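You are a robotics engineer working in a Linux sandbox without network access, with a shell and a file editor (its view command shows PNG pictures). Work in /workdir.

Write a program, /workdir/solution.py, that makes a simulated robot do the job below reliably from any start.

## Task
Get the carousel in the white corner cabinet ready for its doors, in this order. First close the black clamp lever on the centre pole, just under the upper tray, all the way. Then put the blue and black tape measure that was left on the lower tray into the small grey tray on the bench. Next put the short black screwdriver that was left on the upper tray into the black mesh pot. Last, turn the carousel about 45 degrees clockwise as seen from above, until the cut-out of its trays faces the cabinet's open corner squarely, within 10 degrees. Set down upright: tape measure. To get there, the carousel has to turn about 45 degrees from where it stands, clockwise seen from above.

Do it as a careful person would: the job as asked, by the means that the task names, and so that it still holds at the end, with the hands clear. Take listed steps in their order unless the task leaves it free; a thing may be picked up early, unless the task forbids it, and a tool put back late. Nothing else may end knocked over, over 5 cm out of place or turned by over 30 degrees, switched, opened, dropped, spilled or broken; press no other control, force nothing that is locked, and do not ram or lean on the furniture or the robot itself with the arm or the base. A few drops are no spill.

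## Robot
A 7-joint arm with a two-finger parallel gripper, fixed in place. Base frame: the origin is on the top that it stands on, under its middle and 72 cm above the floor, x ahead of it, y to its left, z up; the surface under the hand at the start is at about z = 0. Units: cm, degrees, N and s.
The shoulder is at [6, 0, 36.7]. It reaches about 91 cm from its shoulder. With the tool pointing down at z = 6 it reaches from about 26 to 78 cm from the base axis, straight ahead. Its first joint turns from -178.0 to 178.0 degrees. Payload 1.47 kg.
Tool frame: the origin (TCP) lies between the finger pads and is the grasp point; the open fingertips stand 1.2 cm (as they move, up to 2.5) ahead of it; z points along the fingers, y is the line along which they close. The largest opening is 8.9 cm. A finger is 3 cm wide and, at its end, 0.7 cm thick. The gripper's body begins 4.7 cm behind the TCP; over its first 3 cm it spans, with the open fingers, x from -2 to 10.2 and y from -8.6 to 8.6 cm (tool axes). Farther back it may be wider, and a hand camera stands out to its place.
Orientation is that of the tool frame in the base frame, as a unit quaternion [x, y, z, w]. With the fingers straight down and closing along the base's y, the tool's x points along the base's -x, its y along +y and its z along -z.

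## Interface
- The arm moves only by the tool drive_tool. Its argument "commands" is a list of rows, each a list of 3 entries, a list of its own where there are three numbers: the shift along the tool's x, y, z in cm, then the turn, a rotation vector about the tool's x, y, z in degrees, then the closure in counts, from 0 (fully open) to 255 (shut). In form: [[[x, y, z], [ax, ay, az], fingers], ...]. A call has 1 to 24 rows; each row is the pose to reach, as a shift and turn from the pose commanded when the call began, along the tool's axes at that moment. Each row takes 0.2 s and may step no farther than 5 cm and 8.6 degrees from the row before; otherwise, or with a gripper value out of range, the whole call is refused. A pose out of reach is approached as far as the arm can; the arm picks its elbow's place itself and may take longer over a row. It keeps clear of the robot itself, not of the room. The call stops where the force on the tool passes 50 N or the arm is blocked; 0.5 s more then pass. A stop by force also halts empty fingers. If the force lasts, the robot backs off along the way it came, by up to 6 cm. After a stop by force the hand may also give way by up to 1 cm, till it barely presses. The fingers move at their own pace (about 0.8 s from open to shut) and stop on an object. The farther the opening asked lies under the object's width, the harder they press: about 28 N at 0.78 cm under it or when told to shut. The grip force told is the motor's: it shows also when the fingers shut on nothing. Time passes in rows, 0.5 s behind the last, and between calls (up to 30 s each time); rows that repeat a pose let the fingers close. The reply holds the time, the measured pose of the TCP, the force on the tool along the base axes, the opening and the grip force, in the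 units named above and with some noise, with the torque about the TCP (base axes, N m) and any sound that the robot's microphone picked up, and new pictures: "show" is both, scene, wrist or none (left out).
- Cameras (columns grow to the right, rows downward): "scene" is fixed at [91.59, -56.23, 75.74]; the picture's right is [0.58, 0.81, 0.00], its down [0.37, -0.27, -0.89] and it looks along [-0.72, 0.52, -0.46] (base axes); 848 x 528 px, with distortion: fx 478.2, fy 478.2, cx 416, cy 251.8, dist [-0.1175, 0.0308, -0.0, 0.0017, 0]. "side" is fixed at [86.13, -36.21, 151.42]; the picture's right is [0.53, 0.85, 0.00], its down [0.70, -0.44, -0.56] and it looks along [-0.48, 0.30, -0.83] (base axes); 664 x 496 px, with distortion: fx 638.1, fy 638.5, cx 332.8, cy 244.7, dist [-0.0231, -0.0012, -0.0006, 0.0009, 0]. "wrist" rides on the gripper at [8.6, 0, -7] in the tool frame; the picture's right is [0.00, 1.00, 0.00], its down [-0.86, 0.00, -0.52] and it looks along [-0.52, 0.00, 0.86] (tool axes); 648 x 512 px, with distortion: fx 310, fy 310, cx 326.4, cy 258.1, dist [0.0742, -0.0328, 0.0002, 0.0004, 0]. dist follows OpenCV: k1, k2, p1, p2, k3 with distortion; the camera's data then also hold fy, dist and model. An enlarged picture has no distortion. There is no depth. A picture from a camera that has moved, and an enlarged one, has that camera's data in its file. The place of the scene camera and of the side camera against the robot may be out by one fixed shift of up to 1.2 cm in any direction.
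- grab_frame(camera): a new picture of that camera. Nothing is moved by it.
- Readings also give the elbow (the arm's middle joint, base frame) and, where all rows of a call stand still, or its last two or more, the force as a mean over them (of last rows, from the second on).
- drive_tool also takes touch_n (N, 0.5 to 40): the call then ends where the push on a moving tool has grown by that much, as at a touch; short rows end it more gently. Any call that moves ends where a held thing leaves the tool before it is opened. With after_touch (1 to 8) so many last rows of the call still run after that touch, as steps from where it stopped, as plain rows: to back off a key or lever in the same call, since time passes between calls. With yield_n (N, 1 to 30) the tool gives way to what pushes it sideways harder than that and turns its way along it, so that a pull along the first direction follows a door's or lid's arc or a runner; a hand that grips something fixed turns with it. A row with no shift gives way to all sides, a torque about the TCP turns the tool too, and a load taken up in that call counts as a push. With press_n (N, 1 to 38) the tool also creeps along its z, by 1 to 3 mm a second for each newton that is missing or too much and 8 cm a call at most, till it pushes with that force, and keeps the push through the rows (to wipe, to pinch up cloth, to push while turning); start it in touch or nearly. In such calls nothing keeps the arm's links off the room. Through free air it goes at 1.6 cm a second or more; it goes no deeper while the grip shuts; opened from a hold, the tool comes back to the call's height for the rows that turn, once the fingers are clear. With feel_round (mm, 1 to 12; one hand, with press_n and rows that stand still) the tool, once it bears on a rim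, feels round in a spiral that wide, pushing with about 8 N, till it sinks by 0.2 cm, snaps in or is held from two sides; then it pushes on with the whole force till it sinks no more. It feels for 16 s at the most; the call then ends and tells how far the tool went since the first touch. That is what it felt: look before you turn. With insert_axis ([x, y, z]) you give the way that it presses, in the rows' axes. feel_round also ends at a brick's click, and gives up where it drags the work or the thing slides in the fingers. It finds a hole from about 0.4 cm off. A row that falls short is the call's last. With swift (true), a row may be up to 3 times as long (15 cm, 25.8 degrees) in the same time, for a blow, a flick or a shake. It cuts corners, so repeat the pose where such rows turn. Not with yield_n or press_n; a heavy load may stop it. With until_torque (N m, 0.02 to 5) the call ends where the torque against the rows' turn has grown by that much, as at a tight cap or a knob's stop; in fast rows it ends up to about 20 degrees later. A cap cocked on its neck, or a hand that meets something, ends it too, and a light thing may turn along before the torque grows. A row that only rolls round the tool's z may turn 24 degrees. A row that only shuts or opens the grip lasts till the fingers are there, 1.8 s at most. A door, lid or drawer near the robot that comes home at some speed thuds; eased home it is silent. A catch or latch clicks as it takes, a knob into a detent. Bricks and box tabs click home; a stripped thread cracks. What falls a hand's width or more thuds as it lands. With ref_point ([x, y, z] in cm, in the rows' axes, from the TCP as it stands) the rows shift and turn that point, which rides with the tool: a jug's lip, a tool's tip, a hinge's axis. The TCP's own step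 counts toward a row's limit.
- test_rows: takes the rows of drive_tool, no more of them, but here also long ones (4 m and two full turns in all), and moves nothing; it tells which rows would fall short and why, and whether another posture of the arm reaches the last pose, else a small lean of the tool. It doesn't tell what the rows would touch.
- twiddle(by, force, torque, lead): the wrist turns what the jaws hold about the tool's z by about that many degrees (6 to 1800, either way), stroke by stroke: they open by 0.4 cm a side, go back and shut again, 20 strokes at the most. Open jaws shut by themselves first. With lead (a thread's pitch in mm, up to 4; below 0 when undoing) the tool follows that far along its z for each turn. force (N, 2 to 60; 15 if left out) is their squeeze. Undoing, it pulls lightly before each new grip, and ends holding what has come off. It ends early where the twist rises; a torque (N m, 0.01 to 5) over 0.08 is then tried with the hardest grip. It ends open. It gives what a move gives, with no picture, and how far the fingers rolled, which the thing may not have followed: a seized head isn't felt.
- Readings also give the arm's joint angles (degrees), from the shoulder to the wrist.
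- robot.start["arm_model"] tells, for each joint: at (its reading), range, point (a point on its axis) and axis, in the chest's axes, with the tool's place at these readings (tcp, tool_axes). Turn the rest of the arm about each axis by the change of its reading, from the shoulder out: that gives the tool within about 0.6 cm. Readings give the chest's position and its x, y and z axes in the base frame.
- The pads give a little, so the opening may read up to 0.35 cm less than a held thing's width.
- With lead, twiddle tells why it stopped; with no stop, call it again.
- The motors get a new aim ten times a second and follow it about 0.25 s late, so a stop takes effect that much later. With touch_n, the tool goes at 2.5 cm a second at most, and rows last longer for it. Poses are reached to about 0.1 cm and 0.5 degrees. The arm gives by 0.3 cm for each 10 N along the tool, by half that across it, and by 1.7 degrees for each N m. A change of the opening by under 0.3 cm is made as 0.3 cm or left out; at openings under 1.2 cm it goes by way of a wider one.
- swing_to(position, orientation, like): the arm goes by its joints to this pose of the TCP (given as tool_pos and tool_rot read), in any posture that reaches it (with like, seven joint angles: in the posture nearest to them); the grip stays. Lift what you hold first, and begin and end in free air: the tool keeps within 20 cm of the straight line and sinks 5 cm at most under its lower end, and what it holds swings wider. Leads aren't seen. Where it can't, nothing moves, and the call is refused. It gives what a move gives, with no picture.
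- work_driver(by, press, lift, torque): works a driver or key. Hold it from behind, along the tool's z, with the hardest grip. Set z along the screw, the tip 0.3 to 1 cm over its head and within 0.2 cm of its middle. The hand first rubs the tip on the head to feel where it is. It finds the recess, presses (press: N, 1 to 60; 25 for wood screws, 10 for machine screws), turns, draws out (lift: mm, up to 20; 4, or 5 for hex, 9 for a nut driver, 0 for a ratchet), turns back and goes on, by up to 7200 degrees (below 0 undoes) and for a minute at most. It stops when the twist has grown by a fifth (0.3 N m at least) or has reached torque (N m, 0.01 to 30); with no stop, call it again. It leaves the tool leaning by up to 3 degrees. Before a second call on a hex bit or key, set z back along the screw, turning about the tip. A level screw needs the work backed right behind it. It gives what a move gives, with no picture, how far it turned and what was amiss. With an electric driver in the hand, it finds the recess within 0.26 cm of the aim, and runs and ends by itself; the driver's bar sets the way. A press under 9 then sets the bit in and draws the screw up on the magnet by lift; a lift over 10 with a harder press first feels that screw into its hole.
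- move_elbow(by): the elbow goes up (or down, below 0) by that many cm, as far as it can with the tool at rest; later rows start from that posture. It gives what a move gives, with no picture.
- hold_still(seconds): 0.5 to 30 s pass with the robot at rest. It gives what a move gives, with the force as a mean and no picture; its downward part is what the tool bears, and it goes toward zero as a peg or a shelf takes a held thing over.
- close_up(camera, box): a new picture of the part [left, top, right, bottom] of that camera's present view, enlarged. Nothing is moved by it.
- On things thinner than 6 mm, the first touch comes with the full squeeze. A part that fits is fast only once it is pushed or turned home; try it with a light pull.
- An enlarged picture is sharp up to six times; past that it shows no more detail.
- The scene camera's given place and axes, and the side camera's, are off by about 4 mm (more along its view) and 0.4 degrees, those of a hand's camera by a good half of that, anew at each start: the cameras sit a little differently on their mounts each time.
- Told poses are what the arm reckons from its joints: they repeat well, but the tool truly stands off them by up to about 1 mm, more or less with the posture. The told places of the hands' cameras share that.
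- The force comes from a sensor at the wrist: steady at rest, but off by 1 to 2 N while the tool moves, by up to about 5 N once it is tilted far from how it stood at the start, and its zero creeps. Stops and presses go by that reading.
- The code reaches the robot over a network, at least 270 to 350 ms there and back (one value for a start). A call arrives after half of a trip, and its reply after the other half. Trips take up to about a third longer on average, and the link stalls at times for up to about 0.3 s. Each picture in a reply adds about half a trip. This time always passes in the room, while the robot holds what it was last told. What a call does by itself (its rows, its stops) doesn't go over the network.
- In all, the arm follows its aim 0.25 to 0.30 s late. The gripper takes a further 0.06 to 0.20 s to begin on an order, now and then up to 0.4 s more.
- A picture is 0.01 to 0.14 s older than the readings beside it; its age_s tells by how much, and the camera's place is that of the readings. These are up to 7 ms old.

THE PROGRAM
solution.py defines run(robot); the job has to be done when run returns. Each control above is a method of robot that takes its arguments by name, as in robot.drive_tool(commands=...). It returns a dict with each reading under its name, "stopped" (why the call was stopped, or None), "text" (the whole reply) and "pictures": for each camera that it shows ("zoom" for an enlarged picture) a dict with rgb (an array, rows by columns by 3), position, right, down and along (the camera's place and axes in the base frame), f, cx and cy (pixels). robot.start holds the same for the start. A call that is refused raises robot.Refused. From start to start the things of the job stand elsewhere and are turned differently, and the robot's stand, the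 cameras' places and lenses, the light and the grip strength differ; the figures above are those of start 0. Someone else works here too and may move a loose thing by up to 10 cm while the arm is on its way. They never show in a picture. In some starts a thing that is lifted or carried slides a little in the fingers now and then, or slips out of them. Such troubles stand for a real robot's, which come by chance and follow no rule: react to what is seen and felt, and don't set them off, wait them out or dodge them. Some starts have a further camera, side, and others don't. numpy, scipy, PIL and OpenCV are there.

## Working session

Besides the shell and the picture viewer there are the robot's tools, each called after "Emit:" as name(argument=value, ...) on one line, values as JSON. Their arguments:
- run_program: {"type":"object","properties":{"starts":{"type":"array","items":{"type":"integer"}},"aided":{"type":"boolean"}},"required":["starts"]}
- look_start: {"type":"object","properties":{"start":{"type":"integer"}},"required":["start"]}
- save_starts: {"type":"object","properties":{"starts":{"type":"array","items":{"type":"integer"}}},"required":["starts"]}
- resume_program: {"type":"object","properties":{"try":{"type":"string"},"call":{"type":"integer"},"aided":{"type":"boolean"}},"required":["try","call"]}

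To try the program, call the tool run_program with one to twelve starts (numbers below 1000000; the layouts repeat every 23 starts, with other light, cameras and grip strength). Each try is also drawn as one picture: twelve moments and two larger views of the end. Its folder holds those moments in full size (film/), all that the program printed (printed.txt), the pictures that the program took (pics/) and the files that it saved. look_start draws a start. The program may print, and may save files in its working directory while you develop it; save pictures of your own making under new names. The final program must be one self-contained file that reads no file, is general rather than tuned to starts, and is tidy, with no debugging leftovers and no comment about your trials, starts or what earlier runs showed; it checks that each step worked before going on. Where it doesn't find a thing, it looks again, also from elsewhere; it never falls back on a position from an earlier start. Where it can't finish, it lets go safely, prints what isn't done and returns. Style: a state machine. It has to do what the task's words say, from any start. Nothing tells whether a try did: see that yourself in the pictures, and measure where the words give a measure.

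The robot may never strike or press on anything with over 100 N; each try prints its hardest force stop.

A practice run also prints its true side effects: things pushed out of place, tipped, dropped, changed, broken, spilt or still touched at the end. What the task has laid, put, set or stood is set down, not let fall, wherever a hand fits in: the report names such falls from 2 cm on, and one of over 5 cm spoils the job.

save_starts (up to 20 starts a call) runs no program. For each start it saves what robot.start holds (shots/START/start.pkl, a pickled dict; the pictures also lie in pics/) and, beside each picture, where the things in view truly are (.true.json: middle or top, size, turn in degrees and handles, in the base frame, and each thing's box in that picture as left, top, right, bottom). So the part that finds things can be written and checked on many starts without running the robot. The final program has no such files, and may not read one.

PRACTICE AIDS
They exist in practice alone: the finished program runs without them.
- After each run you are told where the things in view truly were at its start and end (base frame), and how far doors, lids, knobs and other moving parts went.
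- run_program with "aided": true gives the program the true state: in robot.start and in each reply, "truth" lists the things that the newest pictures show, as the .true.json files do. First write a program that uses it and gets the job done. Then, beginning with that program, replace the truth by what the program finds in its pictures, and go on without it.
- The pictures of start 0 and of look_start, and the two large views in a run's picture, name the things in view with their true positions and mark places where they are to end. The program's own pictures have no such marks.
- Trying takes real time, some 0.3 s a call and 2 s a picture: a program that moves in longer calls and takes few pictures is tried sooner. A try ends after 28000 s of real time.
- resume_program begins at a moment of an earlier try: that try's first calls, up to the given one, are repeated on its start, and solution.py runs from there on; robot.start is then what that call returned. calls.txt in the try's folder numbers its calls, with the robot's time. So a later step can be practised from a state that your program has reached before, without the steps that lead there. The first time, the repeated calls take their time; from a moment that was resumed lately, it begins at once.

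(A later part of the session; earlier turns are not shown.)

```bash
cd /workdir; cat src/g_eyes.py src/h_job.py
```

```text
# ---------------------------------------------------------------- looking

# A place to look from and a point to look at, in the cabinet frame, and the surface that is seen there.
Outlook = namedtuple("Outlook", "eye target level")
OUTLOOKS = [Outlook(np.array(eye), np.array([*target, level + 2]), level) for eye, target, level in (
    ((42, 0, 72), (18, -4), UPPER_TRAY), ((44, -10, 64), (16, -12), UPPER_TRAY), ((40, 12, 60), (4, -14), UPPER_TRAY),
    ((50, 4, 33), (22, -6), LOWER_TRAY), ((52, 12, 27), (16, -10), LOWER_TRAY), ((46, -10, 32), (10, -8), LOWER_TRAY),
    ((93, 8, 48), (94, 2), 0.0), ((100, 26, 45), (112, 26), 0.0), ((56, 8, 45), (56, 0), 0.0),
    ((70, 36, 45), (66, 44), 0.0), ((92, -14, 45), (78, -22), 0.0))]


class Eyes:
    """Takes pictures and keeps the room up to date with what they show."""

    SURE = {"tape": 0.55, "driver": 0.66, "pot": 0.42, "bin": 0.68}
    HOME = {"tape": LOWER_TRAY, "driver": UPPER_TRAY, "pot": 0.0, "bin": 0.0}

    def __init__(self, hand):
        self.hand, self.robot, self.room = hand, hand.robot, hand.planner.room
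        self.ribs, self.standpoint, self.seen, self.turn_seen = RibFit(), (None, None), [], False

    def view(self, picture, hide_load=True):
        view = View(picture, self.ribs.mount)
        view.hide(self.hand.balls(hide_load))
        return view

    def look(self, hide_load=True):
        return self.view(self.robot.grab_frame(camera="wrist")["pictures"]["wrist"], hide_load)

    def zoom(self, view, point, radius):
        """An enlarged picture of a ball round a point; the view itself if that is out of it."""
        if not view.shows(point):
            return view
        size = np.array(view.gray.shape[::-1])
        half = np.clip(view.f * radius / view.depth(point) / size[1], 1 / 12, 0.5) * size
        middle = np.clip(view.project(point), half, size - half)
        box = [int(v) for v in (*(middle - half), *(middle + half))]
        return self.view(self.robot.close_up(camera="wrist", box=box)["pictures"]["zoom"])

    def look_from(self, outlook):
        """A picture from an outlook. One of a tray also tells where the pole is and how the carousel stands."""
        if self.standpoint[0] is not outlook or self.standpoint[1] is not self.hand.reply:
            eyes = outlook.eye + np.array([(0, 0, 0), (2, 4, 0), (0, -4, -2), (-2, 4, -1), (5, 0, -3)])
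            self.hand.aim_camera(*(to_base(self.room.cabinet, p) for p in (eyes, outlook.target)))
            self.standpoint = outlook, self.hand.reply
        view = self.look()
        self.seen = [*self.seen[-5:], view]
        self.turn_seen = outlook.level > 0 and self.study_tray(view, outlook.level)
        return view

    def look_at(self, target, rises=(85, 65, 45, 30), far=35):
        """A picture of a point, from as steep above it as the way is free, and not from where the camera is now."""
        eyes = np.array([target + far * rot(Z, around) @ rot(Y, -rise) @ X for rise in rises for around in range(0, 360, 30)])
        free = self.room.distance(np.linspace(eyes, target, 20)[:-4], list(SOLIDS)).min(0) > 1.2
        new = unit(eyes - target) @ unit((self.hand.pose @ self.hand.camera)[:3, 3] - target) < 0.96
        self.hand.aim_camera(eyes[free & new], target)
        return self.look()

    def glance(self, place):
        """A picture from an outlook or of a point; None if the camera cannot get there."""
        try:
            return self.look_from(place) if isinstance(place, Outlook) else self.look_at(place)
        except Slipped:
            raise
        except Setback:
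            return None

    def study_tray(self, view, level):
        """Fit the carousel to the ribs of a tray. Returns whether its turn could be measured."""
        room = self.room
        carousel = shifted(room.carousel, rib_shift(view, room.carousel, level) if self.ribs.count < 2 else 0)
        pole = self.ribs.add(view, carousel, level)
        if pole is None:
            return False
        room.cabinet = frame(pole, room.cabinet[:3, :3])
        turn = rib_turn(view, room.cabinet, level)
        room.turn = room.turn if turn is None else turn
        return turn is not None

    def locate_cabinet(self):
        """Place the cabinet roughly by its edges in all cameras, and then closely by the upper tray's ribs."""
        wrist = self.look()
        fixed = [View(self.robot.grab_frame(camera=camera)["pictures"][camera])
                 for camera in self.robot.start["pictures"] if camera != "wrist"]
        self.ribs = RibFit()
        self.room.cabinet, self.room.turn = guess_cabinet([wrist, *fixed]), TURN_TO_MAKE
        self.study_tray(wrist, UPPER_TRAY)
        self.measure_turn()
        self.look_from(OUTLOOKS[1])
        self.square_up()

    def square_up(self):
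        """Turn the cabinet about its pole until its edges lie on those in the hand's latest pictures."""
        for view in self.seen:
            view.pose = view.told @ self.ribs.mount
        x, y, yaw = *self.room.cabinet[:2, 3], bearing(self.room.cabinet[:3, 0])
        turns = span(2.5, 0.1)
        fit = edge_support([EdgeMap(view, 1) for view in self.seen], np.array([(x, y, yaw + t) for t in turns]), 1.0)
        best = turns[fit.argmax()]
        self.room.cabinet, self.room.turn = flat_frame(x, y, yaw + best), self.room.turn - best

    def measure_turn(self):
        for outlook in OUTLOOKS[:6]:
            self.look_from(outlook)
            if self.turn_seen:
                return self.room.turn
        raise Setback("the carousel's cut-out was not seen")

    def measure_lever(self):
        for outlook in OUTLOOKS[3:6]:
            view = self.look_from(outlook)
            middle = to_base(self.room.carousel, lever_points(LEVER_SPINE[2], LEVER_TRAVEL / 2))
            opening = lever_opening(self.zoom(view, middle, 9), self.room.carousel)
            if opening is not None:
                self.room.lever_opening = opening
                return opening
        raise Setback("the lever was not seen")

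    def sightings(self, name, view, levels, near, within):
        """Search a picture for a thing and check the best places in enlarged ones: poses, and by how much they are sure."""
        for rough in Finder(name, view).search(self.room, levels, near, within)[:2]:
            middle = rough[:3, 3] + 4.5 * Z * (name == "pot")
            finder = Finder(name, self.zoom(view, middle, LOOKS[name].size + 1))
            fits = finder.search(self.room, [self.room.level_under(rough[:3, 3])], rough[:3, 3], 3)
            pose = max(map(finder.refine, [rough, *fits[:2]]), key=finder.score)
            yield pose, finder.score(pose) - self.SURE[name]

    def spot(self, name, view, levels, near, within):
        """The thing's pose if a picture shows it for sure, else None."""
        for pose, surety in self.sightings(name, view, levels, near, within):
            if surety > 0:
                self.room.things[name] = pose
                return pose
        return None

    def places_to_look(self, name):
        """Where the thing was last, or where the task says it is, and then more places."""
        last, home = self.room.things.get(name), self.HOME[name]
        places = [outlook for outlook in OUTLOOKS if outlook.level == home]
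        if last is None:
            return places
        at = to_local(self.room.cabinet, last[:3, 3])
        others = sorted(OUTLOOKS, key=lambda outlook: np.linalg.norm(outlook.target - at))
        if self.room.level_under(last[:3, 3]) == home and np.linalg.norm(places[0].target - at) < 22:
            return [places[0], last[:3, 3], *places[1:], *(outlook for outlook in others if outlook.level < home)]
        return [last[:3, 3], *(outlook for outlook in others if outlook.level <= max(home, at[2]))]

    def find(self, name):
        """Look for a thing. What is doubtful, or not where it belongs, gets a second look from another side."""
        home, dismissed = self.HOME[name], []
        levels = [level for level in LEVELS if level <= home + 1] if name in self.room.things else [home]
        for view in filter(None, map(self.glance, self.places_to_look(name))):
            doubtful = []
            for pose, surety in self.sightings(name, view, levels, view.eye + 30 * view.pose[:3, 2], 55):
                if surety > 0.05 and self.room.level_under(pose[:3, 3]) == home:
                    self.room.things[name] = pose
                    return pose
                if surety > -0.15 and all(np.linalg.norm(pose[:3, 3] - p) > 4 for p in dismissed + doubtful):
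                    doubtful.append(pose[:3, 3])
            for point in doubtful:
                view = self.glance(point)
                if view is not None and self.spot(name, view, levels, point, 10) is not None:
                    return self.room.things[name]
            dismissed += doubtful
        raise Setback(f"the {name} was not found")

    def confirm(self, name):
        """Look at a thing from where the hand is. Returns its pose, or None if it is not seen near its last place."""
        view, last = self.look(), self.room.things[name]
        finder = Finder(name, view)
        pose = finder.refine(last, (0.5, 0.3, 0.15))
        if alike(pose, last) and finder.score(pose) > self.SURE[name] - 0.05:
            self.room.things[name] = pose
            return pose
        return self.spot(name, view, [self.room.level_under(last[:3, 3])], last[:3, 3], 14)

    def peek(self, name):
        """Confirm a thing that the held one may hide, moving the hand a little to see it."""
        here, last = self.hand.pose, self.room.things[name]
        moves = grid((0, 5, 10), range(0, 360, 45), span(36, 12), span(30, 15))
        poses = np.array([shifted(here @ frame(0 * Z, rot(Y, nod) @ rot(X, tilt)), far * (heading(around) + 0.3 * Z))
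                          for far, around, nod, tilt in moves])
        sight = Finder(name, self.look()).shares_in_sight(here @ np.linalg.inv(poses) @ last)
        steep = unit((poses @ self.hand.camera)[:, :3, 3] - last[:3, 3])[:, 2]
        worth = np.minimum(sight, 0.95) + 0.5 * steep - np.abs(moves) @ [0.005, 0, 0.002, 0.002]
        self.hand.drive_to_any(poses[np.argsort(-worth)[:60]])
        return self.confirm(name)

    def changed_grasp(self, name, grasp):
        """The tool's pose on the held thing if that has clearly slid or turned between the fingers, else None."""
        finder, tool = Finder(name, self.look(hide_load=False)), self.hand.pose
        pose, axes = tool @ np.linalg.inv(grasp), tool[:3, [2, 0, 1]]
        unchanged = finder.scores(finder.moved(pose, grid(span(0.6, 0.3), span(0.6, 0.3), span(6, 3)), axes), 0.2).max()
        pose = finder.search_plane(pose, axes)
        return np.linalg.inv(pose) @ tool if finder.score(pose) > max(0.5, unchanged + 0.2) else None

    def tape_is_in_bin(self):
        """Whether the tape measure stands upright in the grey tray."""
        for rises in ((70,), (55,), (85,)):
            middle = self.room.things["bin"][:3, 3]
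            view = self.look_at(middle + 3 * Z, rises, 28)
            bin_pose = self.spot("bin", view, [0.0], middle, 14)
            pose = None if bin_pose is None else self.spot("tape", view, [0.0], bin_pose[:3, 3], 16)
            if pose is not None:
                return pose[2, 2] > 0.9 and (np.abs(to_local(bin_pose, pose[:3, 3])[:2]) < BIN_HALF - 1).all()
        return False

    def driver_is_in_pot(self):
        """Whether the screwdriver shows through the mesh of the standing pot."""
        for rises in ((50,), (35,)):
            view = self.look_at(self.room.things["pot"][:3, 3] + 4 * Z, rises, 30)
            pot = self.spot("pot", view, [0.0], self.room.things["pot"][:3, 3], 14)
            if pot is not None:
                poses = pot @ leaning_drivers()
                scores = Finder("handle", self.zoom(view, pot[:3, 3] + 5 * Z, 9)).scores(poses, 0.5)
                if scores.max() > 0.3:
                    self.room.things["driver"] = poses[scores.argmax()]
                    return True
        return False


# ---------------------------------------------------------------- the job

class Job:
    """The state machine. Each state is a method that returns the next state, and is tried again after a setback."""

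    TRIES = 8
    WORDS = {"lever": "closing the clamp lever", "tape": "putting the tape measure into the grey tray",
             "driver": "putting the screwdriver into the pot", "turn": "turning the carousel square"}

    def __init__(self, robot):
        self.room = Room()
        self.planner = Planner(Arm(robot.start), self.room)
        self.hand = Hand(robot, self.planner)
        self.eyes = Eyes(self.hand)
        self.strategist = Strategist(self.planner)
        self.to_do, self.visits = list(self.WORDS), Counter()
        self.grasp, self.stages, self.doubted, self.failed_grasps = None, None, None, []

    @property
    def step(self):
        return self.to_do[0]

    def run(self):
        state = self.survey
        try:
            while state and self.visits[state.__name__] < self.TRIES:
                self.visits[state.__name__] += 1
                print(f"{self.step}: {state.__name__}")
                try:
                    state = state()
                except Setback as setback:
                    print("  setback:", setback)
                    state = self.recover if isinstance(setback, Slipped) else state
        finally:
            if self.to_do:
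                self.give_up()
            else:
                print("The job is done.")

    def finish_step(self):
        self.to_do.pop(0)
        self.visits.clear()
        self.failed_grasps.clear()
        return {"tape": self.pick, "driver": self.pick, "turn": self.check_turn}[self.step] if self.to_do else None

    def survey(self):
        self.eyes.locate_cabinet()
        return self.find_things

    def find_things(self):
        for name in ("driver", "pot", "bin", "tape"):
            if name not in self.room.things:
                self.eyes.find(name)
        self.eyes.square_up()
        return self.check_lever

    def check_lever(self):
        return self.finish_step() if self.eyes.measure_lever() < 9 else self.close_lever

    def close_lever(self):
        hand = self.hand
        hand.set_opening(0)
        courses = np.array([lever_course(self.room.carousel, side, pitch)
                            for side in (100, 95, 90, 85, 80, 70, 65, 60, 55) for pitch in range(-24, 5, 4)])
        room = np.minimum(self.planner.hand_clearance(courses[:, 0], 0),
                          self.planner.hand_clearance(courses, 0, None, ["lever", "hub"]).min(1))
        good = np.nonzero(room > 0.5)[0]
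        ways = self.planner.ranked(courses[good], np.minimum(room[good], 1.5), hand.q, 0)
        if not ways:
            raise Setback("the lever is out of reach")
        course = courses[good[ways[hand.go([first for _, first, _ in ways[:2]])][0]]]
        inward = unit((self.room.cabinet[:3, 3] - course[-1, :3, 3]) * [1, 1, 0])
        firmness = min(self.visits["close_lever"] - 1, 3)
        hand.drive([*course[1:], shifted(course[-1], 0.5 * firmness * inward)], step=0.5, touch_n=8 + 7 * firmness)
        self.room.lever_opening = 0.0
        hand.drive([shifted(course[-1], -4 * inward)])
        return self.check_lever

    def pick(self):
        name, hand = self.step, self.hand
        planned = self.eyes.find(name)
        grasp, first, self.stages = self.strategist.transfer(name, hand.q, self.failed_grasps)
        hand.set_opening(self.strategist.gape(grasp))
        hand.go([first])
        shift = self.confirmed(name, planned, self.eyes.confirm(name))[:3, 3] - planned[:3, 3]
        courses = [pick_course(shifted(planned, share * shift), grasp) for share in (1, 0.5, 0)]
        course = next((c for c in courses if hand.has_room([hand.pose, *c[:4]], 0.05, [name])), courses[-1])
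        self.failed_grasps.append(grasp)
        stopped = hand.drive(course[:4], touch_n=7)
        if stopped and hand.short_of(course[3]) > 0.8:
            hand.drive(course[:1])
            raise Setback("the hand met something on its way in")
        hand.set_opening(0)
        if abs(hand.opening - grasp.width) > min(0.7, 0.8 * grasp.width):
            hand.set_opening(self.strategist.gape(grasp))
            hand.drive(course[:1])
            raise Setback(f"the fingers did not close on the {name} as expected")
        self.hold(self.failed_grasps.pop())
        del self.room.things[name]
        hand.drive(course[-1:], step=0.8)
        return self.place

    def hold(self, grasp):
        self.grasp, self.hand.load = grasp, carried(self.step, grasp.tool)

    def check_hold(self):
        tool = self.eyes.changed_grasp(self.step, self.grasp.tool)
        if tool is not None:
            self.hold(self.grasp._replace(tool=tool))
            raise Setback(f"the {self.step} has slid between the fingers")

    def confirmed(self, name, planned, seen):
        """The pose to work with after a last look. One that shows nothing is overruled by a second finding."""
        if seen is None and self.doubted is not None and alike(self.doubted, planned):
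            return planned
        self.doubted = planned if seen is None else None
        if seen is None or not alike(seen, planned):
            raise Setback(f"the {name} is not where it was")
        return seen

    def place(self):
        name, hand, receptacle = self.step, self.hand, RECEPTACLE[self.step]
        if self.stages:
            goal = self.carry(self.stages, True)
            self.check_hold()
            self.set_down(goal)
            return self.pick
        planned = self.room.things[receptacle] if self.doubted is None else self.eyes.find(receptacle)
        goal = self.carry(self.strategist.goals(name), False)
        hover = hand.pose
        pose = self.confirmed(receptacle, planned, self.eyes.peek(receptacle))
        self.check_hold()
        hand.drive([hover])
        self.set_down(pose @ np.linalg.inv(planned) @ goal)
        return self.check_placed

    def carry(self, goals, staged):
        """Take the held thing to a place above one of the goals. Returns the tool pose that sets it down."""
        ways = self.strategist.places(self.step, goals, self.grasp, self.hand.q, staged)
        if not ways:
            if self.visits["place"] > 2:
                self.stages = self.strategist.stages(self.step, self.hand.pose[:3, 3], self.hand.q)
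            raise Setback(f"no way was found to set the {self.step} down")
        return ways[self.hand.go([first for _, first in ways])][0]

    def set_down(self, goal):
        """Lower the held thing until it touches, or hangs as deep in the pot as the fingers allow, and let go."""
        name, hand = self.step, self.hand
        above = frame([*goal[:2, 3], hand.pose[2, 3]], goal[:3, :3])
        hangs = name == "driver" and not self.stages
        hand.drive([above])
        if not hand.drive([shifted(goal, 1.5 * Z)], step=0.5, touch_n=3.5):
            hand.drive([shifted(goal, -1.0 * Z * (not hangs))], step=0.15, touch_n=2.5)
        if hand.pose[2, 3] - goal[2, 3] > 2.2 and self.visits["place"] < self.TRIES - 3:
            hand.drive([above])
            raise Setback(f"the {name} met something on its way down")
        held, hand.load = hand.opening, None
        self.room.things[name] = hand.pose @ np.linalg.inv(self.grasp.tool)
        hand.set_opening(max(held, self.grasp.width) + RELEASE_GAP[name])
        if hangs:
            self.leave_pot(held)
        hand.drive([backed_off(hand.pose, 1.0 * (name == "tape")), above], step=1.0)

    def leave_pot(self, held):
        """Draw the fingers out, narrowing them if the pot's weight comes along."""
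        hand = self.hand
        down = hand.pose
        for narrower in (0.2, 0.8, 1.5):
            rest = hand.weigh()
            hand.drive([shifted(down, 1.5 * Z)], step=0.3)
            if hand.weigh() - rest < 0.7:
                return
            hand.drive([down], step=0.3, touch_n=3)
            hand.set_opening(held - narrower)

    def recover(self):
        """After a slip: the thing has come down somewhere near the place under the hand."""
        tcp = self.hand.pose[:3, 3]
        self.room.things[self.step] = frame([*tcp[:2], self.room.level_under(tcp) + 2])
        near = np.linalg.norm((self.room.things[RECEPTACLE[self.step]][:3, 3] - tcp)[:2]) < 12
        return self.check_placed if near else self.pick

    def check_placed(self):
        placed = self.eyes.tape_is_in_bin() if self.step == "tape" else self.eyes.driver_is_in_pot()
        return self.finish_step() if placed else self.pick

    def check_turn(self):
        return self.finish_step() if abs(self.eyes.measure_turn()) < 4 else self.turn_carousel

    def turn_carousel(self):
        hand, turn = self.hand, self.room.turn
        courses = np.array([turning_course(self.room.cabinet, turn, -0.7 * np.sign(turn), radius, flip, lean)
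                            for radius in (29, 26, 32, 23) for flip in (1, -1) for lean in (0, 15, 30)])
        hand.set_opening(4.0)
        room = self.planner.hand_clearance(courses[:, [0, -1]], 4.0).min(1)
        good = np.nonzero(room > 1)[0]
        ways = self.planner.ranked(courses[good], -0.2 * (good // 6 + good % 3), hand.q, 4.0)
        if not ways:
            raise Setback("the carousel's rail is out of reach")
        course = courses[good[ways[hand.go([first for _, first, _ in ways[:5]])][0]]]
        if hand.drive(course[1:3], touch_n=6):
            hand.drive(course[:1])
            return self.check_turn
        hand.set_opening(1.3)
        if not hand.drive(course[3:-4], step=0.6, touch_n=25):
            hand.drive(course[-4:-2], step=0.2, touch_n=15)
        self.room.turn = 0.0
        hand.set_opening(4.0)
        hand.drive([shifted(hand.pose, 7 * Z)])
        return self.check_turn

    def give_up(self):
        """Set down what is held, if need be straight under the hand, and tell what is left."""
        hand = self.hand
        try:
            if hand.load is not None:
                self.stages = self.strategist.stages(self.step, hand.pose[:3, 3], hand.q)
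                self.set_down(self.carry(self.stages, True))
        except Setback:
            if hand.load is not None:
                hand.load, above = None, hand.pose
                hand.drive([shifted(above, -above[2, 3] * Z)], step=0.5, touch_n=4)
                hand.set_opening(hand.opening + 1.5)
                hand.drive([above])
        print("Not done:", "; ".join(self.WORDS[step] for step in self.to_do))


def run(robot):
    Job(robot).run()
```

```bash
cd /workdir; cat dev/mk.sh dev/run.py dev/rundrop.py dev/lib.py dev/g13.py; cat dev/dbg.py | head -80
```

```text
#!/bin/bash
cd /workdir; cat src/[a-h]*.py dev/dbg.py dev/$1 > solution.py
def _report(eyes,name,pose):
    T={t['name']:t for t in eyes.robot.log[-1]['truth'] or []}
    if pose is None: print('    spot',name,None);return
    o=''
    if NAMES[name] in T:
        t=T[NAMES[name]];TP=truth_pose(t,name);o='err %s yaw %.1f tilt %s'%(np.round((pose[:3,3]-TP[:3,3]),2),wrap(bearing(pose[:3,0])-bearing(TP[:3,0]),180 if name=='bin' else 360),t.get('tilt'))
    print('    spot',name,np.round(pose[:3,3],1),'%.0f'%bearing(pose[:3,0]),'score %.2f'%Finder(name,eyes.view(eyes.robot.log[-1]['pic'])).score(pose),o)
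def _wrap(cls,n,after):
    f=getattr(cls,n)
    def g(s,*a,**k):
        if hasattr(s,'robot') and n not in('study_tray','square_up','spot'): s.robot.tag=n+' '+' '.join(x for x in a if isinstance(x,str))
        t=time.process_time();r=f(s,*a,**k);after(s,r,time.process_time()-t,*a);return r
    setattr(cls,n,g)
def _cab(s):
    room=s.room;o='    cab %s yaw %.2f turn %.2f mount %s'%(np.round(room.cabinet[:2,3],2),bearing(room.cabinet[:3,0]),room.turn,np.round(s.ribs.error,2))
    T={t['name']:t for t in s.robot.log[-1]['truth'] or []}
    if 'carousel' in T: o+=' true %s %.1f'%(T['carousel']['pivot'][:2],T['carousel']['now'])
    print(o)
_wrap(Eyes,'find',lambda s,r,t,n:_report(s,n,r))
_wrap(Eyes,'confirm',lambda s,r,t,n:_report(s,n,r))
_wrap(Eyes,'study_tray',lambda s,r,t,*a:(print('    study',r),_cab(s)))
_wrap(Eyes,'square_up',lambda s,r,t:_cab(s))
_wrap(Eyes,'measure_lever',lambda s,r,t:print('    lever',r))
_wrap(Eyes,'tape_is_in_bin',lambda s,r,t:(print('    in bin',r),_report(s,'tape',s.room.things['tape'])))
_wrap(Eyes,'driver_is_in_pot',lambda s,r,t:print('    in pot',r))
_wrap(Strategist,'transfer',lambda s,r,t,n,q,f:print('    grasp w',r[0].width,'twist',r[0].twist,'flat',r[0].flat,'lean %.0f'%np.degrees(np.arccos(-(s.room.things[n]@r[0].tool)[2,2])),'cam',np.sign((s.room.things[n]@r[0].tool)[2,0]),'staged',bool(r[2]),'%.1fs'%t))
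def _inhand(job,r,t,*a):
    T={t['name']:t for t in job.hand.robot.log[-1]['truth'] or []}
def _peek(s,r,t,n):
    T={t['name']:t for t in s.robot.log[-1]['truth'] or []};k=NAMES['tape' if n=='bin' else 'driver']
    if k in T and JOB: 
        d=to_local(s.hand.pose,T[k]['centre'])-np.linalg.inv(JOB[0].grasp.tool)[:3,3]
        print('    inhand',np.round(d,2),'!!! slid' if np.linalg.norm(d)>0.6 else '')
_wrap(Eyes,'peek',_peek)
_wrap(Eyes,'changed_grasp',lambda s,r,t,n,g:print('    changed',None if r is None else np.round(np.hstack(offset(g,r)),1)))
JOB=[]
def run(robot):
    robot=Tap(robot)
    import io,sys,contextlib,traceback
    buf=io.StringIO()
    try:
        with contextlib.redirect_stdout(buf):
            try: JOB[:]=[Job(robot)];JOB[0].run()
            except Exception: print('CRASH',traceback.format_exc())
    finally:
        robot.save();open('full.txt','w').write(buf.getvalue())
        for l in buf.getvalue().split('\n'):
            if any(k in l for k in ('setback','!!!','Not done','job is done','REFUSED','Error','CRASH')): print(l[:150])
def _report(eyes,name,pose):
    T={t['name']:t for t in eyes.robot.log[-1]['truth'] or []}
    if pose is None: print('    spot',name,None);return
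    o=''
    if NAMES[name] in T:
        t=T[NAMES[name]];TP=truth_pose(t,name);o='err %s yaw %.1f tilt %s'%(np.round((pose[:3,3]-TP[:3,3]),2),wrap(bearing(pose[:3,0])-bearing(TP[:3,0]),180 if name=='bin' else 360),t.get('tilt'))
    print('    spot',name,np.round(pose[:3,3],1),'%.0f'%bearing(pose[:3,0]),'score %.2f'%Finder(name,eyes.view(eyes.robot.log[-1]['pic'])).score(pose),o)
def _wrap(cls,n,after):
    f=getattr(cls,n)
    def g(s,*a,**k):
        if hasattr(s,'robot') and n not in('study_tray','square_up','spot'): s.robot.tag=n+' '+' '.join(x for x in a if isinstance(x,str))
        t=time.process_time();r=f(s,*a,**k);after(s,r,time.process_time()-t,*a);return r
    setattr(cls,n,g)
def _cab(s):
    room=s.room;o='    cab %s yaw %.2f turn %.2f mount %s'%(np.round(room.cabinet[:2,3],2),bearing(room.cabinet[:3,0]),room.turn,np.round(s.ribs.error,2))
    T={t['name']:t for t in s.robot.log[-1]['truth'] or []}
    if 'carousel' in T: o+=' true %s %.1f'%(T['carousel']['pivot'][:2],T['carousel']['now'])
    print(o)
_wrap(Eyes,'find',lambda s,r,t,n:_report(s,n,r))
_wrap(Eyes,'confirm',lambda s,r,t,n:_report(s,n,r))
_wrap(Eyes,'study_tray',lambda s,r,t,*a:(print('    study',r),_cab(s)))
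_wrap(Eyes,'square_up',lambda s,r,t:_cab(s))
_wrap(Eyes,'measure_lever',lambda s,r,t:print('    lever',r))
_wrap(Eyes,'tape_is_in_bin',lambda s,r,t:(print('    in bin',r),_report(s,'tape',s.room.things['tape'])))
_wrap(Eyes,'driver_is_in_pot',lambda s,r,t:print('    in pot',r))
_wrap(Strategist,'transfer',lambda s,r,t,n,q,f:print('    grasp w',r[0].width,'twist',r[0].twist,'flat',r[0].flat,'lean %.0f'%np.degrees(np.arccos(-(s.room.things[n]@r[0].tool)[2,2])),'cam',np.sign((s.room.things[n]@r[0].tool)[2,0]),'staged',bool(r[2]),'%.1fs'%t))
def _inhand(job,r,t,*a):
    T={t['name']:t for t in job.hand.robot.log[-1]['truth'] or []}
def _peek(s,r,t,n):
    T={t['name']:t for t in s.robot.log[-1]['truth'] or []};k=NAMES['tape' if n=='bin' else 'driver']
    if k in T and JOB: 
        d=to_local(s.hand.pose,T[k]['centre'])-np.linalg.inv(JOB[0].grasp.tool)[:3,3]
        print('    inhand',np.round(d,2),'!!! slid' if np.linalg.norm(d)>0.6 else '')
_wrap(Eyes,'peek',_peek)
_wrap(Eyes,'changed_grasp',lambda s,r,t,n,g:print('    changed',None if r is None else np.round(np.hstack(offset(g,r)),1)))
JOB=[]
def run(robot):
    robot=Tap(robot)
    import io,sys,contextlib,traceback
    buf=io.StringIO()
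    try:
        with contextlib.redirect_stdout(buf):
            try: JOB[:]=[Job(robot)];JOB[0].run()
            except Exception: print('CRASH',traceback.format_exc())
    finally:
        robot.save();open('full.txt','w').write(buf.getvalue())
        for l in buf.getvalue().split('\n'):
            if any(k in l for k in ('setback','!!!','Not done','job is done','REFUSED','Error','CRASH')): print(l[:150])
exec_run=None
_cmd=Hand.command
DROP={}
def _command(s,control,**k):
    r=_cmd(s,control,**k)
    if control=='swing_to' and s.load is not None and JOB:
        job=JOB[0];name=job.step
        if not DROP:
            R=np.random.default_rng(int(np.asarray(s.robot.start['pictures']['wrist']['rgb'],float).sum()))
            DROP.update(tape=int(R.integers(3,30)),driver=int(R.integers(3,20)))
        if name=='tape' or not job.stages: DROP[name]-=1
        if DROP[name]==0:
            DROP[name]=-1
            print('!!! test drop',name,'cab',np.round(to_local(job.room.cabinet,s.pose[:3,3])),np.round(s.pose[:3,3]))
            s.robot.drive_tool(commands=[[[0,0,0],[0,0,0],max(0,int(255*(1-(s.opening+1.5)/8.89)))]])
            s.robot.hold_still(seconds=0.5)
            s.note(s.robot.drive_tool(commands=[[[0,0,0],[0,0,0],255]]))
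    return r
Hand.command=_command
import sys,time,glob,pickle;sys.path.insert(0,'/workdir')
import u
exec(''.join(open(f).read() for f in sorted(glob.glob('/workdir/src/[a-z]*.py')))+open('/workdir/dev/dbg.py').read())
def setup(n):
    class R:start=u.start(n)
    R.start['truth']=list(u.truth(n).values());room=Room();T=truth_room(R,room);truth_things(T,room);arm=Arm(R.start);return room,arm,Planner(arm,room),np.array(R.start['joint angles'])
def logpose(e): return frame(e['pos'],Rotation.from_quat(e['rot']).as_matrix())
HE={0:[-0.05,-0.05,0.47,0.03,-0.06,0.18],7:[0.17,-0.1,-0.52,0.12,0.3,-0.1]}
def calpic(s,i,M=None):
    L=pickle.load(open(f'/workdir/runs/006_start{s}/log.pkl','rb'));p=dict(L[i]['pic']);x=HE[s]
    cam=View(p).pose
    if L[i]['cam']=='zoom':
        j=i
        while L[j]['cam']=='zoom': j-=1
        base=View(L[j]['pic']).pose
    else: base=cam
    P=base@frame(x[:3],Rotation.from_rotvec(x[3:],degrees=True).as_matrix())@np.linalg.inv(base)@cam
    if M is not None: P=np.linalg.inv(M)@P
    p.update(position=P[:3,3],right=P[:3,0],down=P[:3,1],along=P[:3,2]);return p
import os
from lib import *
from multiprocessing import Pool
cv2.setNumThreads(1)
PATHS=pickle.load(open('paths.pkl','rb'))
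def case(seed,name,mode):
    R=np.random.default_rng(seed)
    while 1:
        n,*p=PATHS[name][R.integers(len(PATHS[name]))];n=int(n);p=np.array(p)
        room,arm,pl,q0=setup(n);room.lever_opening=0
        if name=='driver': room.things['tape']=room.things['bin']@frame(3.65*Z)
        del room.things[name]
        for _ in range(5):
            at=p+R.normal(0,3 if name=='tape' else 8,3)*[1,1,0];lev=room.level_under(at)
            if mode!='any' and lev!=float(mode): continue
            st=TAPE_STANCES[R.choice(5,p=[.3,.28,.28,.07,.07])]
            rest=DRIVER_REST if name=='driver' else frame(st[1]*Z,st[0])
            P=flat_frame(*at[:2],R.uniform(0,360),lev)@rest
            if not room.has_surface(lev,P[:3,3]) or room.over_bench(P[:3,3])<3: continue
            b=LOAD_BALLS[name];pts=to_base(P,b[:,:3])
            if lev in(LOWER_TRAY,UPPER_TRAY): gap=(-outside_rail(to_local(room.carousel,pts))-b[:,3]).min()
            else: gap=(room.distance(pts*[1,1,0]+(lev+3)*Z)-np.minimum(b[:,3],2.9)).min()
            if gap>0: room.things[name]=P;return n,room,arm,pl,q0,lev,gap
def one(a):
    seed,name,mode=a;n,room,arm,pl,q0,lev,gap=case(*a);S=Strategist(pl);t0=time.time()
    P=room.things[name];c=np.linalg.inv(room.cabinet)@P;o='%3d L%2d %s z%.0f up %s (%.0f %.0f) yaw %4.0f gap %.1f '%(seed,n,name,lev,np.round(P[2,:3]).astype(int),c[0,3],c[1,3],bearing(c[:3,0]),gap)
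    for k in range(3):
        try: g,first,st=S.transfer(name,q0,[])
        except Setback as e: o+=' FAIL';break
        T=pick_course(room.things[name],g)[3]
        last=arm.reach(pick_course(room.things[name],g)[-1],first)[0][0]
        P=room.things.pop(name);w=S.places(name,st or S.goals(name),g,last,bool(st))
        if not w: o+=' NOPLACE';break
        goal=w[0][0]@np.linalg.inv(g.tool)
        o+='| w%.1f g%.1f t%d s%d lean %.0f '%(g.width,g.gap,g.twist,g.standoff,np.degrees(np.arccos(-T[2,2])))
        if not st: break
        o+='STAGE %.0f '%goal[2,3];room.things[name]=goal
    return o+' %.0fs'%(time.time()-t0)
if __name__=='__main__':
    res=list(Pool(2).imap(one,[(s,sys.argv[1],sys.argv[2]) for s in eval(sys.argv[3])]))
    for r in res:
        if 'FAIL' in r or 'NOPL' in r or len(sys.argv)>4 or r.count('STAGE')>1: print(r)
    print(Counter(' '.join(w for w in r.split() if w[0]=='w' or w in('FAIL','NOPLACE') or w[0]=='z') for r in res), max(float(r.split()[-1][:-1]) for r in res))

import pickle,time
def truth_room(robot,room):
    T={t['name']:t for t in robot.start['truth']}
    C=T['carousel'];P=np.array(C['pivot'][:2]);h=np.array(C['handles'])[:,:2].mean(0)-P
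    room.cabinet=flat_frame(P[0],P[1],round((bearing(h)-C['now'])/45)*45);room.turn=C['now']
    return T
class Tap:
    """logs every call"""
    def __init__(s,robot,verbose=True): s.r=robot;s.start=robot.start;s.Refused=robot.Refused;s.log=[];s.moves=[];s.verbose=verbose;s.tag='';s.n=0;s.hard=None;s.last=robot.start
    def __getattr__(s,n):
        f=getattr(s.r,n)
        def g(**k):
            s.n+=1
            try: r=f(**k)
            except s.Refused as e: print('  #%d REFUSED'%s.n,n,e); raise
            if s.verbose:
                if n=='swing_to': s.say('  #%d swing'%s.n,r['t'],np.round(k['like']).astype(int).tolist(),'dev %.1f'%np.abs(np.array(r['joint angles'])-k['like']).max(),r['tool_pos'],r['grip_width'],r['contact_force'],r['stopped'] or '',[l for l in r['text'].split('\n') if 'hear' in l] or '')
                elif n in('drive_tool','hold_still'): s.say('  #%d'%s.n,n[:5],r['t'],len(k.get('commands',[])),r['tool_pos'],'F',r['contact_force'],'w',r['grip_width'],r['grasp_force'],(r['stopped'] or '')[:60],[l for l in r['text'].split('\n') if 'sound' in l or 'hear' in l] or '')
            h=r.get('hardest press of base, trunk or arm so far')
            if h and h!=s.hard: s.hard=h;print('  !!! HARD PRESS',h)
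            if 'tool_pos' in r: s.moves.append((s.n,n,k,{a:b for a,b in r.items() if a not in('pictures','truth')}))
            for c,p in r.get('pictures',{}).items():
                s.log.append(dict(tag=s.tag,cam=c,n=s.n,pic=p,truth=r.get('truth'),q=s.last['joint angles'],pos=s.last['tool_pos'],rot=s.last['tool_rot'],w=s.last['grip_width']) if hasattr(s,'last') else dict(tag=s.tag,cam=c,n=s.n,pic=p,truth=r.get('truth')))
            if 'tool_pos' in r: s.last=r
            return r
        return g
    def say(s,*a): print(*a)
    def save(s): pickle.dump(s.log,open('log.pkl','wb'));pickle.dump(s.moves,open('moves.pkl','wb'))
NAMES={'tape':'tape measure','driver':'stubby screwdriver','pot':'pen pot','bin':'grey fittings tray'}
def truth_pose(t,n):
    if n=='bin': return flat_frame(*t['top'][:2],t['yaw'])
    if n=='pot': return flat_frame(*t['centre'][:2],0)
    if n=='driver': return flat_frame(*t['centre'][:2],t['yaw'],t['centre'][2]-1.7)@DRIVER_REST
    return flat_frame(*t['centre'][:2],t['yaw'],t['centre'][2])
def truth_things(T,room):
    for n,k in NAMES.items():
        if k in T: room.things[n]=truth_pose(T[k],n)
```

```bash
cd /workdir; cat src/[a-h]*.py > solution.py; python -c "import ast;ast.parse(open('solution.py').read())"; cd dev; cat g8.py; OMP_NUM_THREADS=1 timeout 560 python g8.py tape driver 2>&1 | tail -50
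```

```text
import os
from lib import *
from multiprocessing import Pool
cv2.setNumThreads(1)
def one(a):
    n,name=a
    room,arm,pl,q0=setup(n);room.lever_opening=0;S=Strategist(pl);t0=time.time()
    if name=='driver': room.things['tape']=room.things['bin']@frame(3.65*Z)
    P=room.things[name];c=np.linalg.inv(room.cabinet)@P;o='%2d %s (%.0f %.0f) yaw %4.0f '%(n,name,c[0,3],c[1,3],bearing(c[:3,0]))
    for k in range(3):
        try: g,first,st=S.transfer(name,q0,[])
        except Setback as e: o+=' FAIL';break
        T=pick_course(room.things[name],g)[3];room_=pl.hand_clearance(np.array(pick_course(room.things[name],g)[:4]),S.gape(g)).min()
        last=arm.reach(pick_course(room.things[name],g)[-1],first)[0][0]
        P=room.things.pop(name);w=S.places(name,st or S.goals(name),g,last,bool(st));goal=w[0][0]@np.linalg.inv(g.tool)
        o+='| w%.0f tw%d lean %.0f cam%+d gap %.1f -> tool %.0f '%(g.width,g.twist,np.degrees(np.arccos(-T[2,2])),np.sign(T[2,0]),room_,np.degrees(np.arccos(-w[0][0][2,2])))
        if not st:
            o+='gap %.2f tip %.1f'%(pl.hand_clearance(w[0][0],g.width+RELEASE_GAP[name]),to_base(goal,4.8*X)[2]);break
        o+='STAGED';room.things[name]=goal
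    return o+' %.1fs'%(time.time()-t0)
if __name__=='__main__':
    for r in Pool(2).imap(one,[(n,k) for k in sys.argv[1:] for n in eval(os.environ.get("N","range(23)"))]): print(r,flush=True)
 0 tape (34 -0) yaw -142 | w3 tw0 lean 52 cam+1 gap 1.1 -> tool 52 gap 1.36 tip 3.7 2.9s
 1 tape (34 -1) yaw -152 | w3 tw0 lean 52 cam+1 gap 1.1 -> tool 52 gap 1.36 tip 3.7 2.9s
 2 tape (15 -3) yaw   12 | w3 tw0 lean 68 cam+1 gap 1.1 -> tool 68 gap 0.25 tip 3.6 4.4s
 3 tape (32 -13) yaw  164 | w3 tw22 lean 52 cam-1 gap 1.1 -> tool 52 gap 0.61 tip 3.7 7.1s
 4 tape (24 -11) yaw -101 | w3 tw0 lean 52 cam+1 gap 1.2 -> tool 52 gap 1.01 tip 3.6 6.8s
 5 tape (30 -15) yaw   29 | w3 tw0 lean 52 cam+1 gap 0.6 -> tool 52 gap 1.36 tip 3.7 5.8s
 6 tape (23 -4) yaw  -42 | w7 tw0 lean 52 cam+1 gap 0.8 -> tool 52 gap 1.14 tip 3.7 10.0s
 7 tape (16 1) yaw  170 | w3 tw0 lean 60 cam+1 gap 0.4 -> tool 60 gap 1.01 tip 3.7 6.7s
 8 tape (21 -11) yaw   36 | w3 tw0 lean 60 cam+1 gap 1.1 -> tool 60 gap 0.41 tip 3.6 4.5s
 9 tape (26 -3) yaw -179 | w3 tw0 lean 52 cam+1 gap 1.1 -> tool 52 gap 1.01 tip 3.6 5.1s
10 tape (22 -5) yaw  104 | w7 tw0 lean 52 cam+1 gap 0.7 -> tool 52 gap 0.28 tip 3.6 8.0s
11 tape (33 -7) yaw  135 | w3 tw0 lean 60 cam+1 gap 1.1 -> tool 60 gap 0.41 tip 3.6 5.6s
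12 tape (13 -7) yaw  -92 | w3 tw-33 lean 52 cam+1 gap 1.0 -> tool 52 gap 1.04 tip 3.6 16.3s
13 tape (31 -7) yaw   78 | w3 tw-11 lean 52 cam+1 gap 0.6 -> tool 52 gap 1.04 tip 3.6 4.4s
14 tape (26 -7) yaw -108 | w3 tw-22 lean 60 cam+1 gap 1.0 -> tool 60 gap 0.41 tip 3.7 8.0s
15 tape (29 2) yaw  162 | w3 tw11 lean 52 cam+1 gap 0.6 -> tool 52 gap 2.09 tip 3.7 4.0s
16 tape (17 -12) yaw -154 | w3 tw0 lean 60 cam+1 gap 1.1 -> tool 60 gap 1.41 tip 3.7 6.0s
17 tape (20 -10) yaw  180 | w3 tw11 lean 60 cam+1 gap 1.2 -> tool 60 gap 1.00 tip 3.7 4.3s
18 tape (28 -3) yaw  138 | w7 tw0 lean 52 cam+1 gap 0.8 -> tool 52 gap 1.14 tip 3.7 5.3s
19 tape (31 -1) yaw   24 | w3 tw0 lean 45 cam+1 gap 0.8 -> tool 45 gap 1.72 tip 3.7 3.9s
20 tape (12 -4) yaw -120 | w3 tw-11 lean 60 cam+1 gap 0.9 -> tool 60 gap 1.01 tip 3.7 7.9s
21 tape (20 -10) yaw   29 | w3 tw0 lean 60 cam+1 gap 1.1 -> tool 60 gap 0.41 tip 3.6 3.1s
22 tape (26 -15) yaw  101 | w3 tw-11 lean 60 cam+1 gap 1.1 -> tool 60 gap 0.66 tip 3.6 3.5s
 0 driver (24 -8) yaw  -51 | w1 tw0 lean 15 cam-1 gap 0.5 -> tool 15 STAGED| w4 tw0 lean 24 cam+1 gap 0.9 -> tool 49 gap 0.64 tip 2.1 26.2s
 1 driver (21 -13) yaw  152 | w5 tw0 lean 45 cam+1 gap 0.6 -> tool 45 STAGED| w4 tw0 lean 16 cam+1 gap 1.0 -> tool 57 gap 0.68 tip 2.1 4.4s
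 2 driver (26 -1) yaw   32 | w4 tw0 lean 30 cam+1 gap 0.9 -> tool 30 STAGED| w4 tw0 lean 24 cam+1 gap 1.0 -> tool 49 gap 0.64 tip 2.1 8.1s
 3 driver (18 -2) yaw  160 | w4 tw0 lean 32 cam-1 gap 0.9 -> tool 41 gap 0.59 tip 2.1 2.7s
 4 driver (16 -9) yaw -166 | w4 tw0 lean 32 cam+1 gap 0.9 -> tool 61 gap 0.71 tip 2.6 2.0s
 5 driver (34 -4) yaw  -59 | w4 tw0 lean 40 cam+1 gap 0.4 -> tool 43 gap 0.84 tip 2.6 2.5s
 6 driver (17 -2) yaw -146 | w4 tw0 lean 32 cam+1 gap 0.9 -> tool 51 gap 0.58 tip 2.1 1.8s
 7 driver (12 -11) yaw -129 | w4 tw0 lean 40 cam+1 gap 0.9 -> tool 43 gap 0.84 tip 2.6 2.2s
 8 driver (29 -3) yaw   87 | w4 tw0 lean 16 cam-1 gap 1.0 -> tool 57 gap 0.68 tip 2.1 2.2s
 9 driver (27 -0) yaw  -56 | w4 tw0 lean 30 cam-1 gap 0.9 -> tool 30 STAGED| w4 tw0 lean 32 cam+1 gap 0.9 -> tool 51 gap 0.58 tip 2.1 5.6s
10 driver (16 2) yaw   66 | w5 tw0 lean 45 cam+1 gap 0.6 -> tool 45 STAGED| w4 tw0 lean 24 cam+1 gap 1.0 -> tool 49 gap 0.64 tip 2.1 4.6s
11 driver (27 -10) yaw  106 | w4 tw0 lean 45 cam+1 gap 0.9 -> tool 45 STAGED| w4 tw0 lean 24 cam+1 gap 1.0 -> tool 49 gap 0.64 tip 2.1 4.2s
12 driver (26 -15) yaw -103 | w4 tw0 lean 40 cam+1 gap 0.9 -> tool 43 gap 0.84 tip 2.6 1.7s
13 driver (25 -10) yaw -129 | w4 tw0 lean 32 cam+1 gap 0.9 -> tool 61 gap 0.71 tip 2.6 1.9s
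14 driver (19 -11) yaw  -35 | w4 tw0 lean 30 cam-1 gap 0.9 -> tool 30 STAGED| w4 tw0 lean 16 cam-1 gap 1.0 -> tool 57 gap 0.68 tip 2.1 7.8s
15 driver (35 -1) yaw  -63 | w4 tw0 lean 0 cam+1 gap 0.9 -> tool 73 gap 0.79 tip 2.6 2.0s
16 driver (27 -12) yaw -115 | w4 tw0 lean 24 cam+1 gap 1.0 -> tool 49 gap 0.64 tip 2.1 1.7s
17 driver (22 4) yaw   55 | w4 tw0 lean 30 cam+1 gap 0.4 -> tool 30 STAGED| w4 tw0 lean 24 cam+1 gap 1.0 -> tool 49 gap 0.64 tip 2.1 8.4s
18 driver (28 -13) yaw -100 | w4 tw0 lean 40 cam+1 gap 0.9 -> tool 43 gap 0.84 tip 2.6 2.2s
19 driver (18 -1) yaw -145 | w4 tw0 lean 32 cam+1 gap 0.9 -> tool 51 gap 0.58 tip 2.1 2.2s
20 driver (13 -14) yaw -152 | w4 tw0 lean 40 cam+1 gap 0.9 -> tool 43 gap 0.82 tip 2.6 1.9s
21 driver (17 -6) yaw -138 | w4 tw0 lean 32 cam+1 gap 0.9 -> tool 51 gap 0.58 tip 2.1 1.9s
22 driver (21 -5) yaw   37 | w4 tw0 lean 30 cam+1 gap 0.9 -> tool 30 STAGED| w4 tw0 lean 16 cam-1 gap 1.0 -> tool 57 gap 0.68 tip 2.1 8.8s
```

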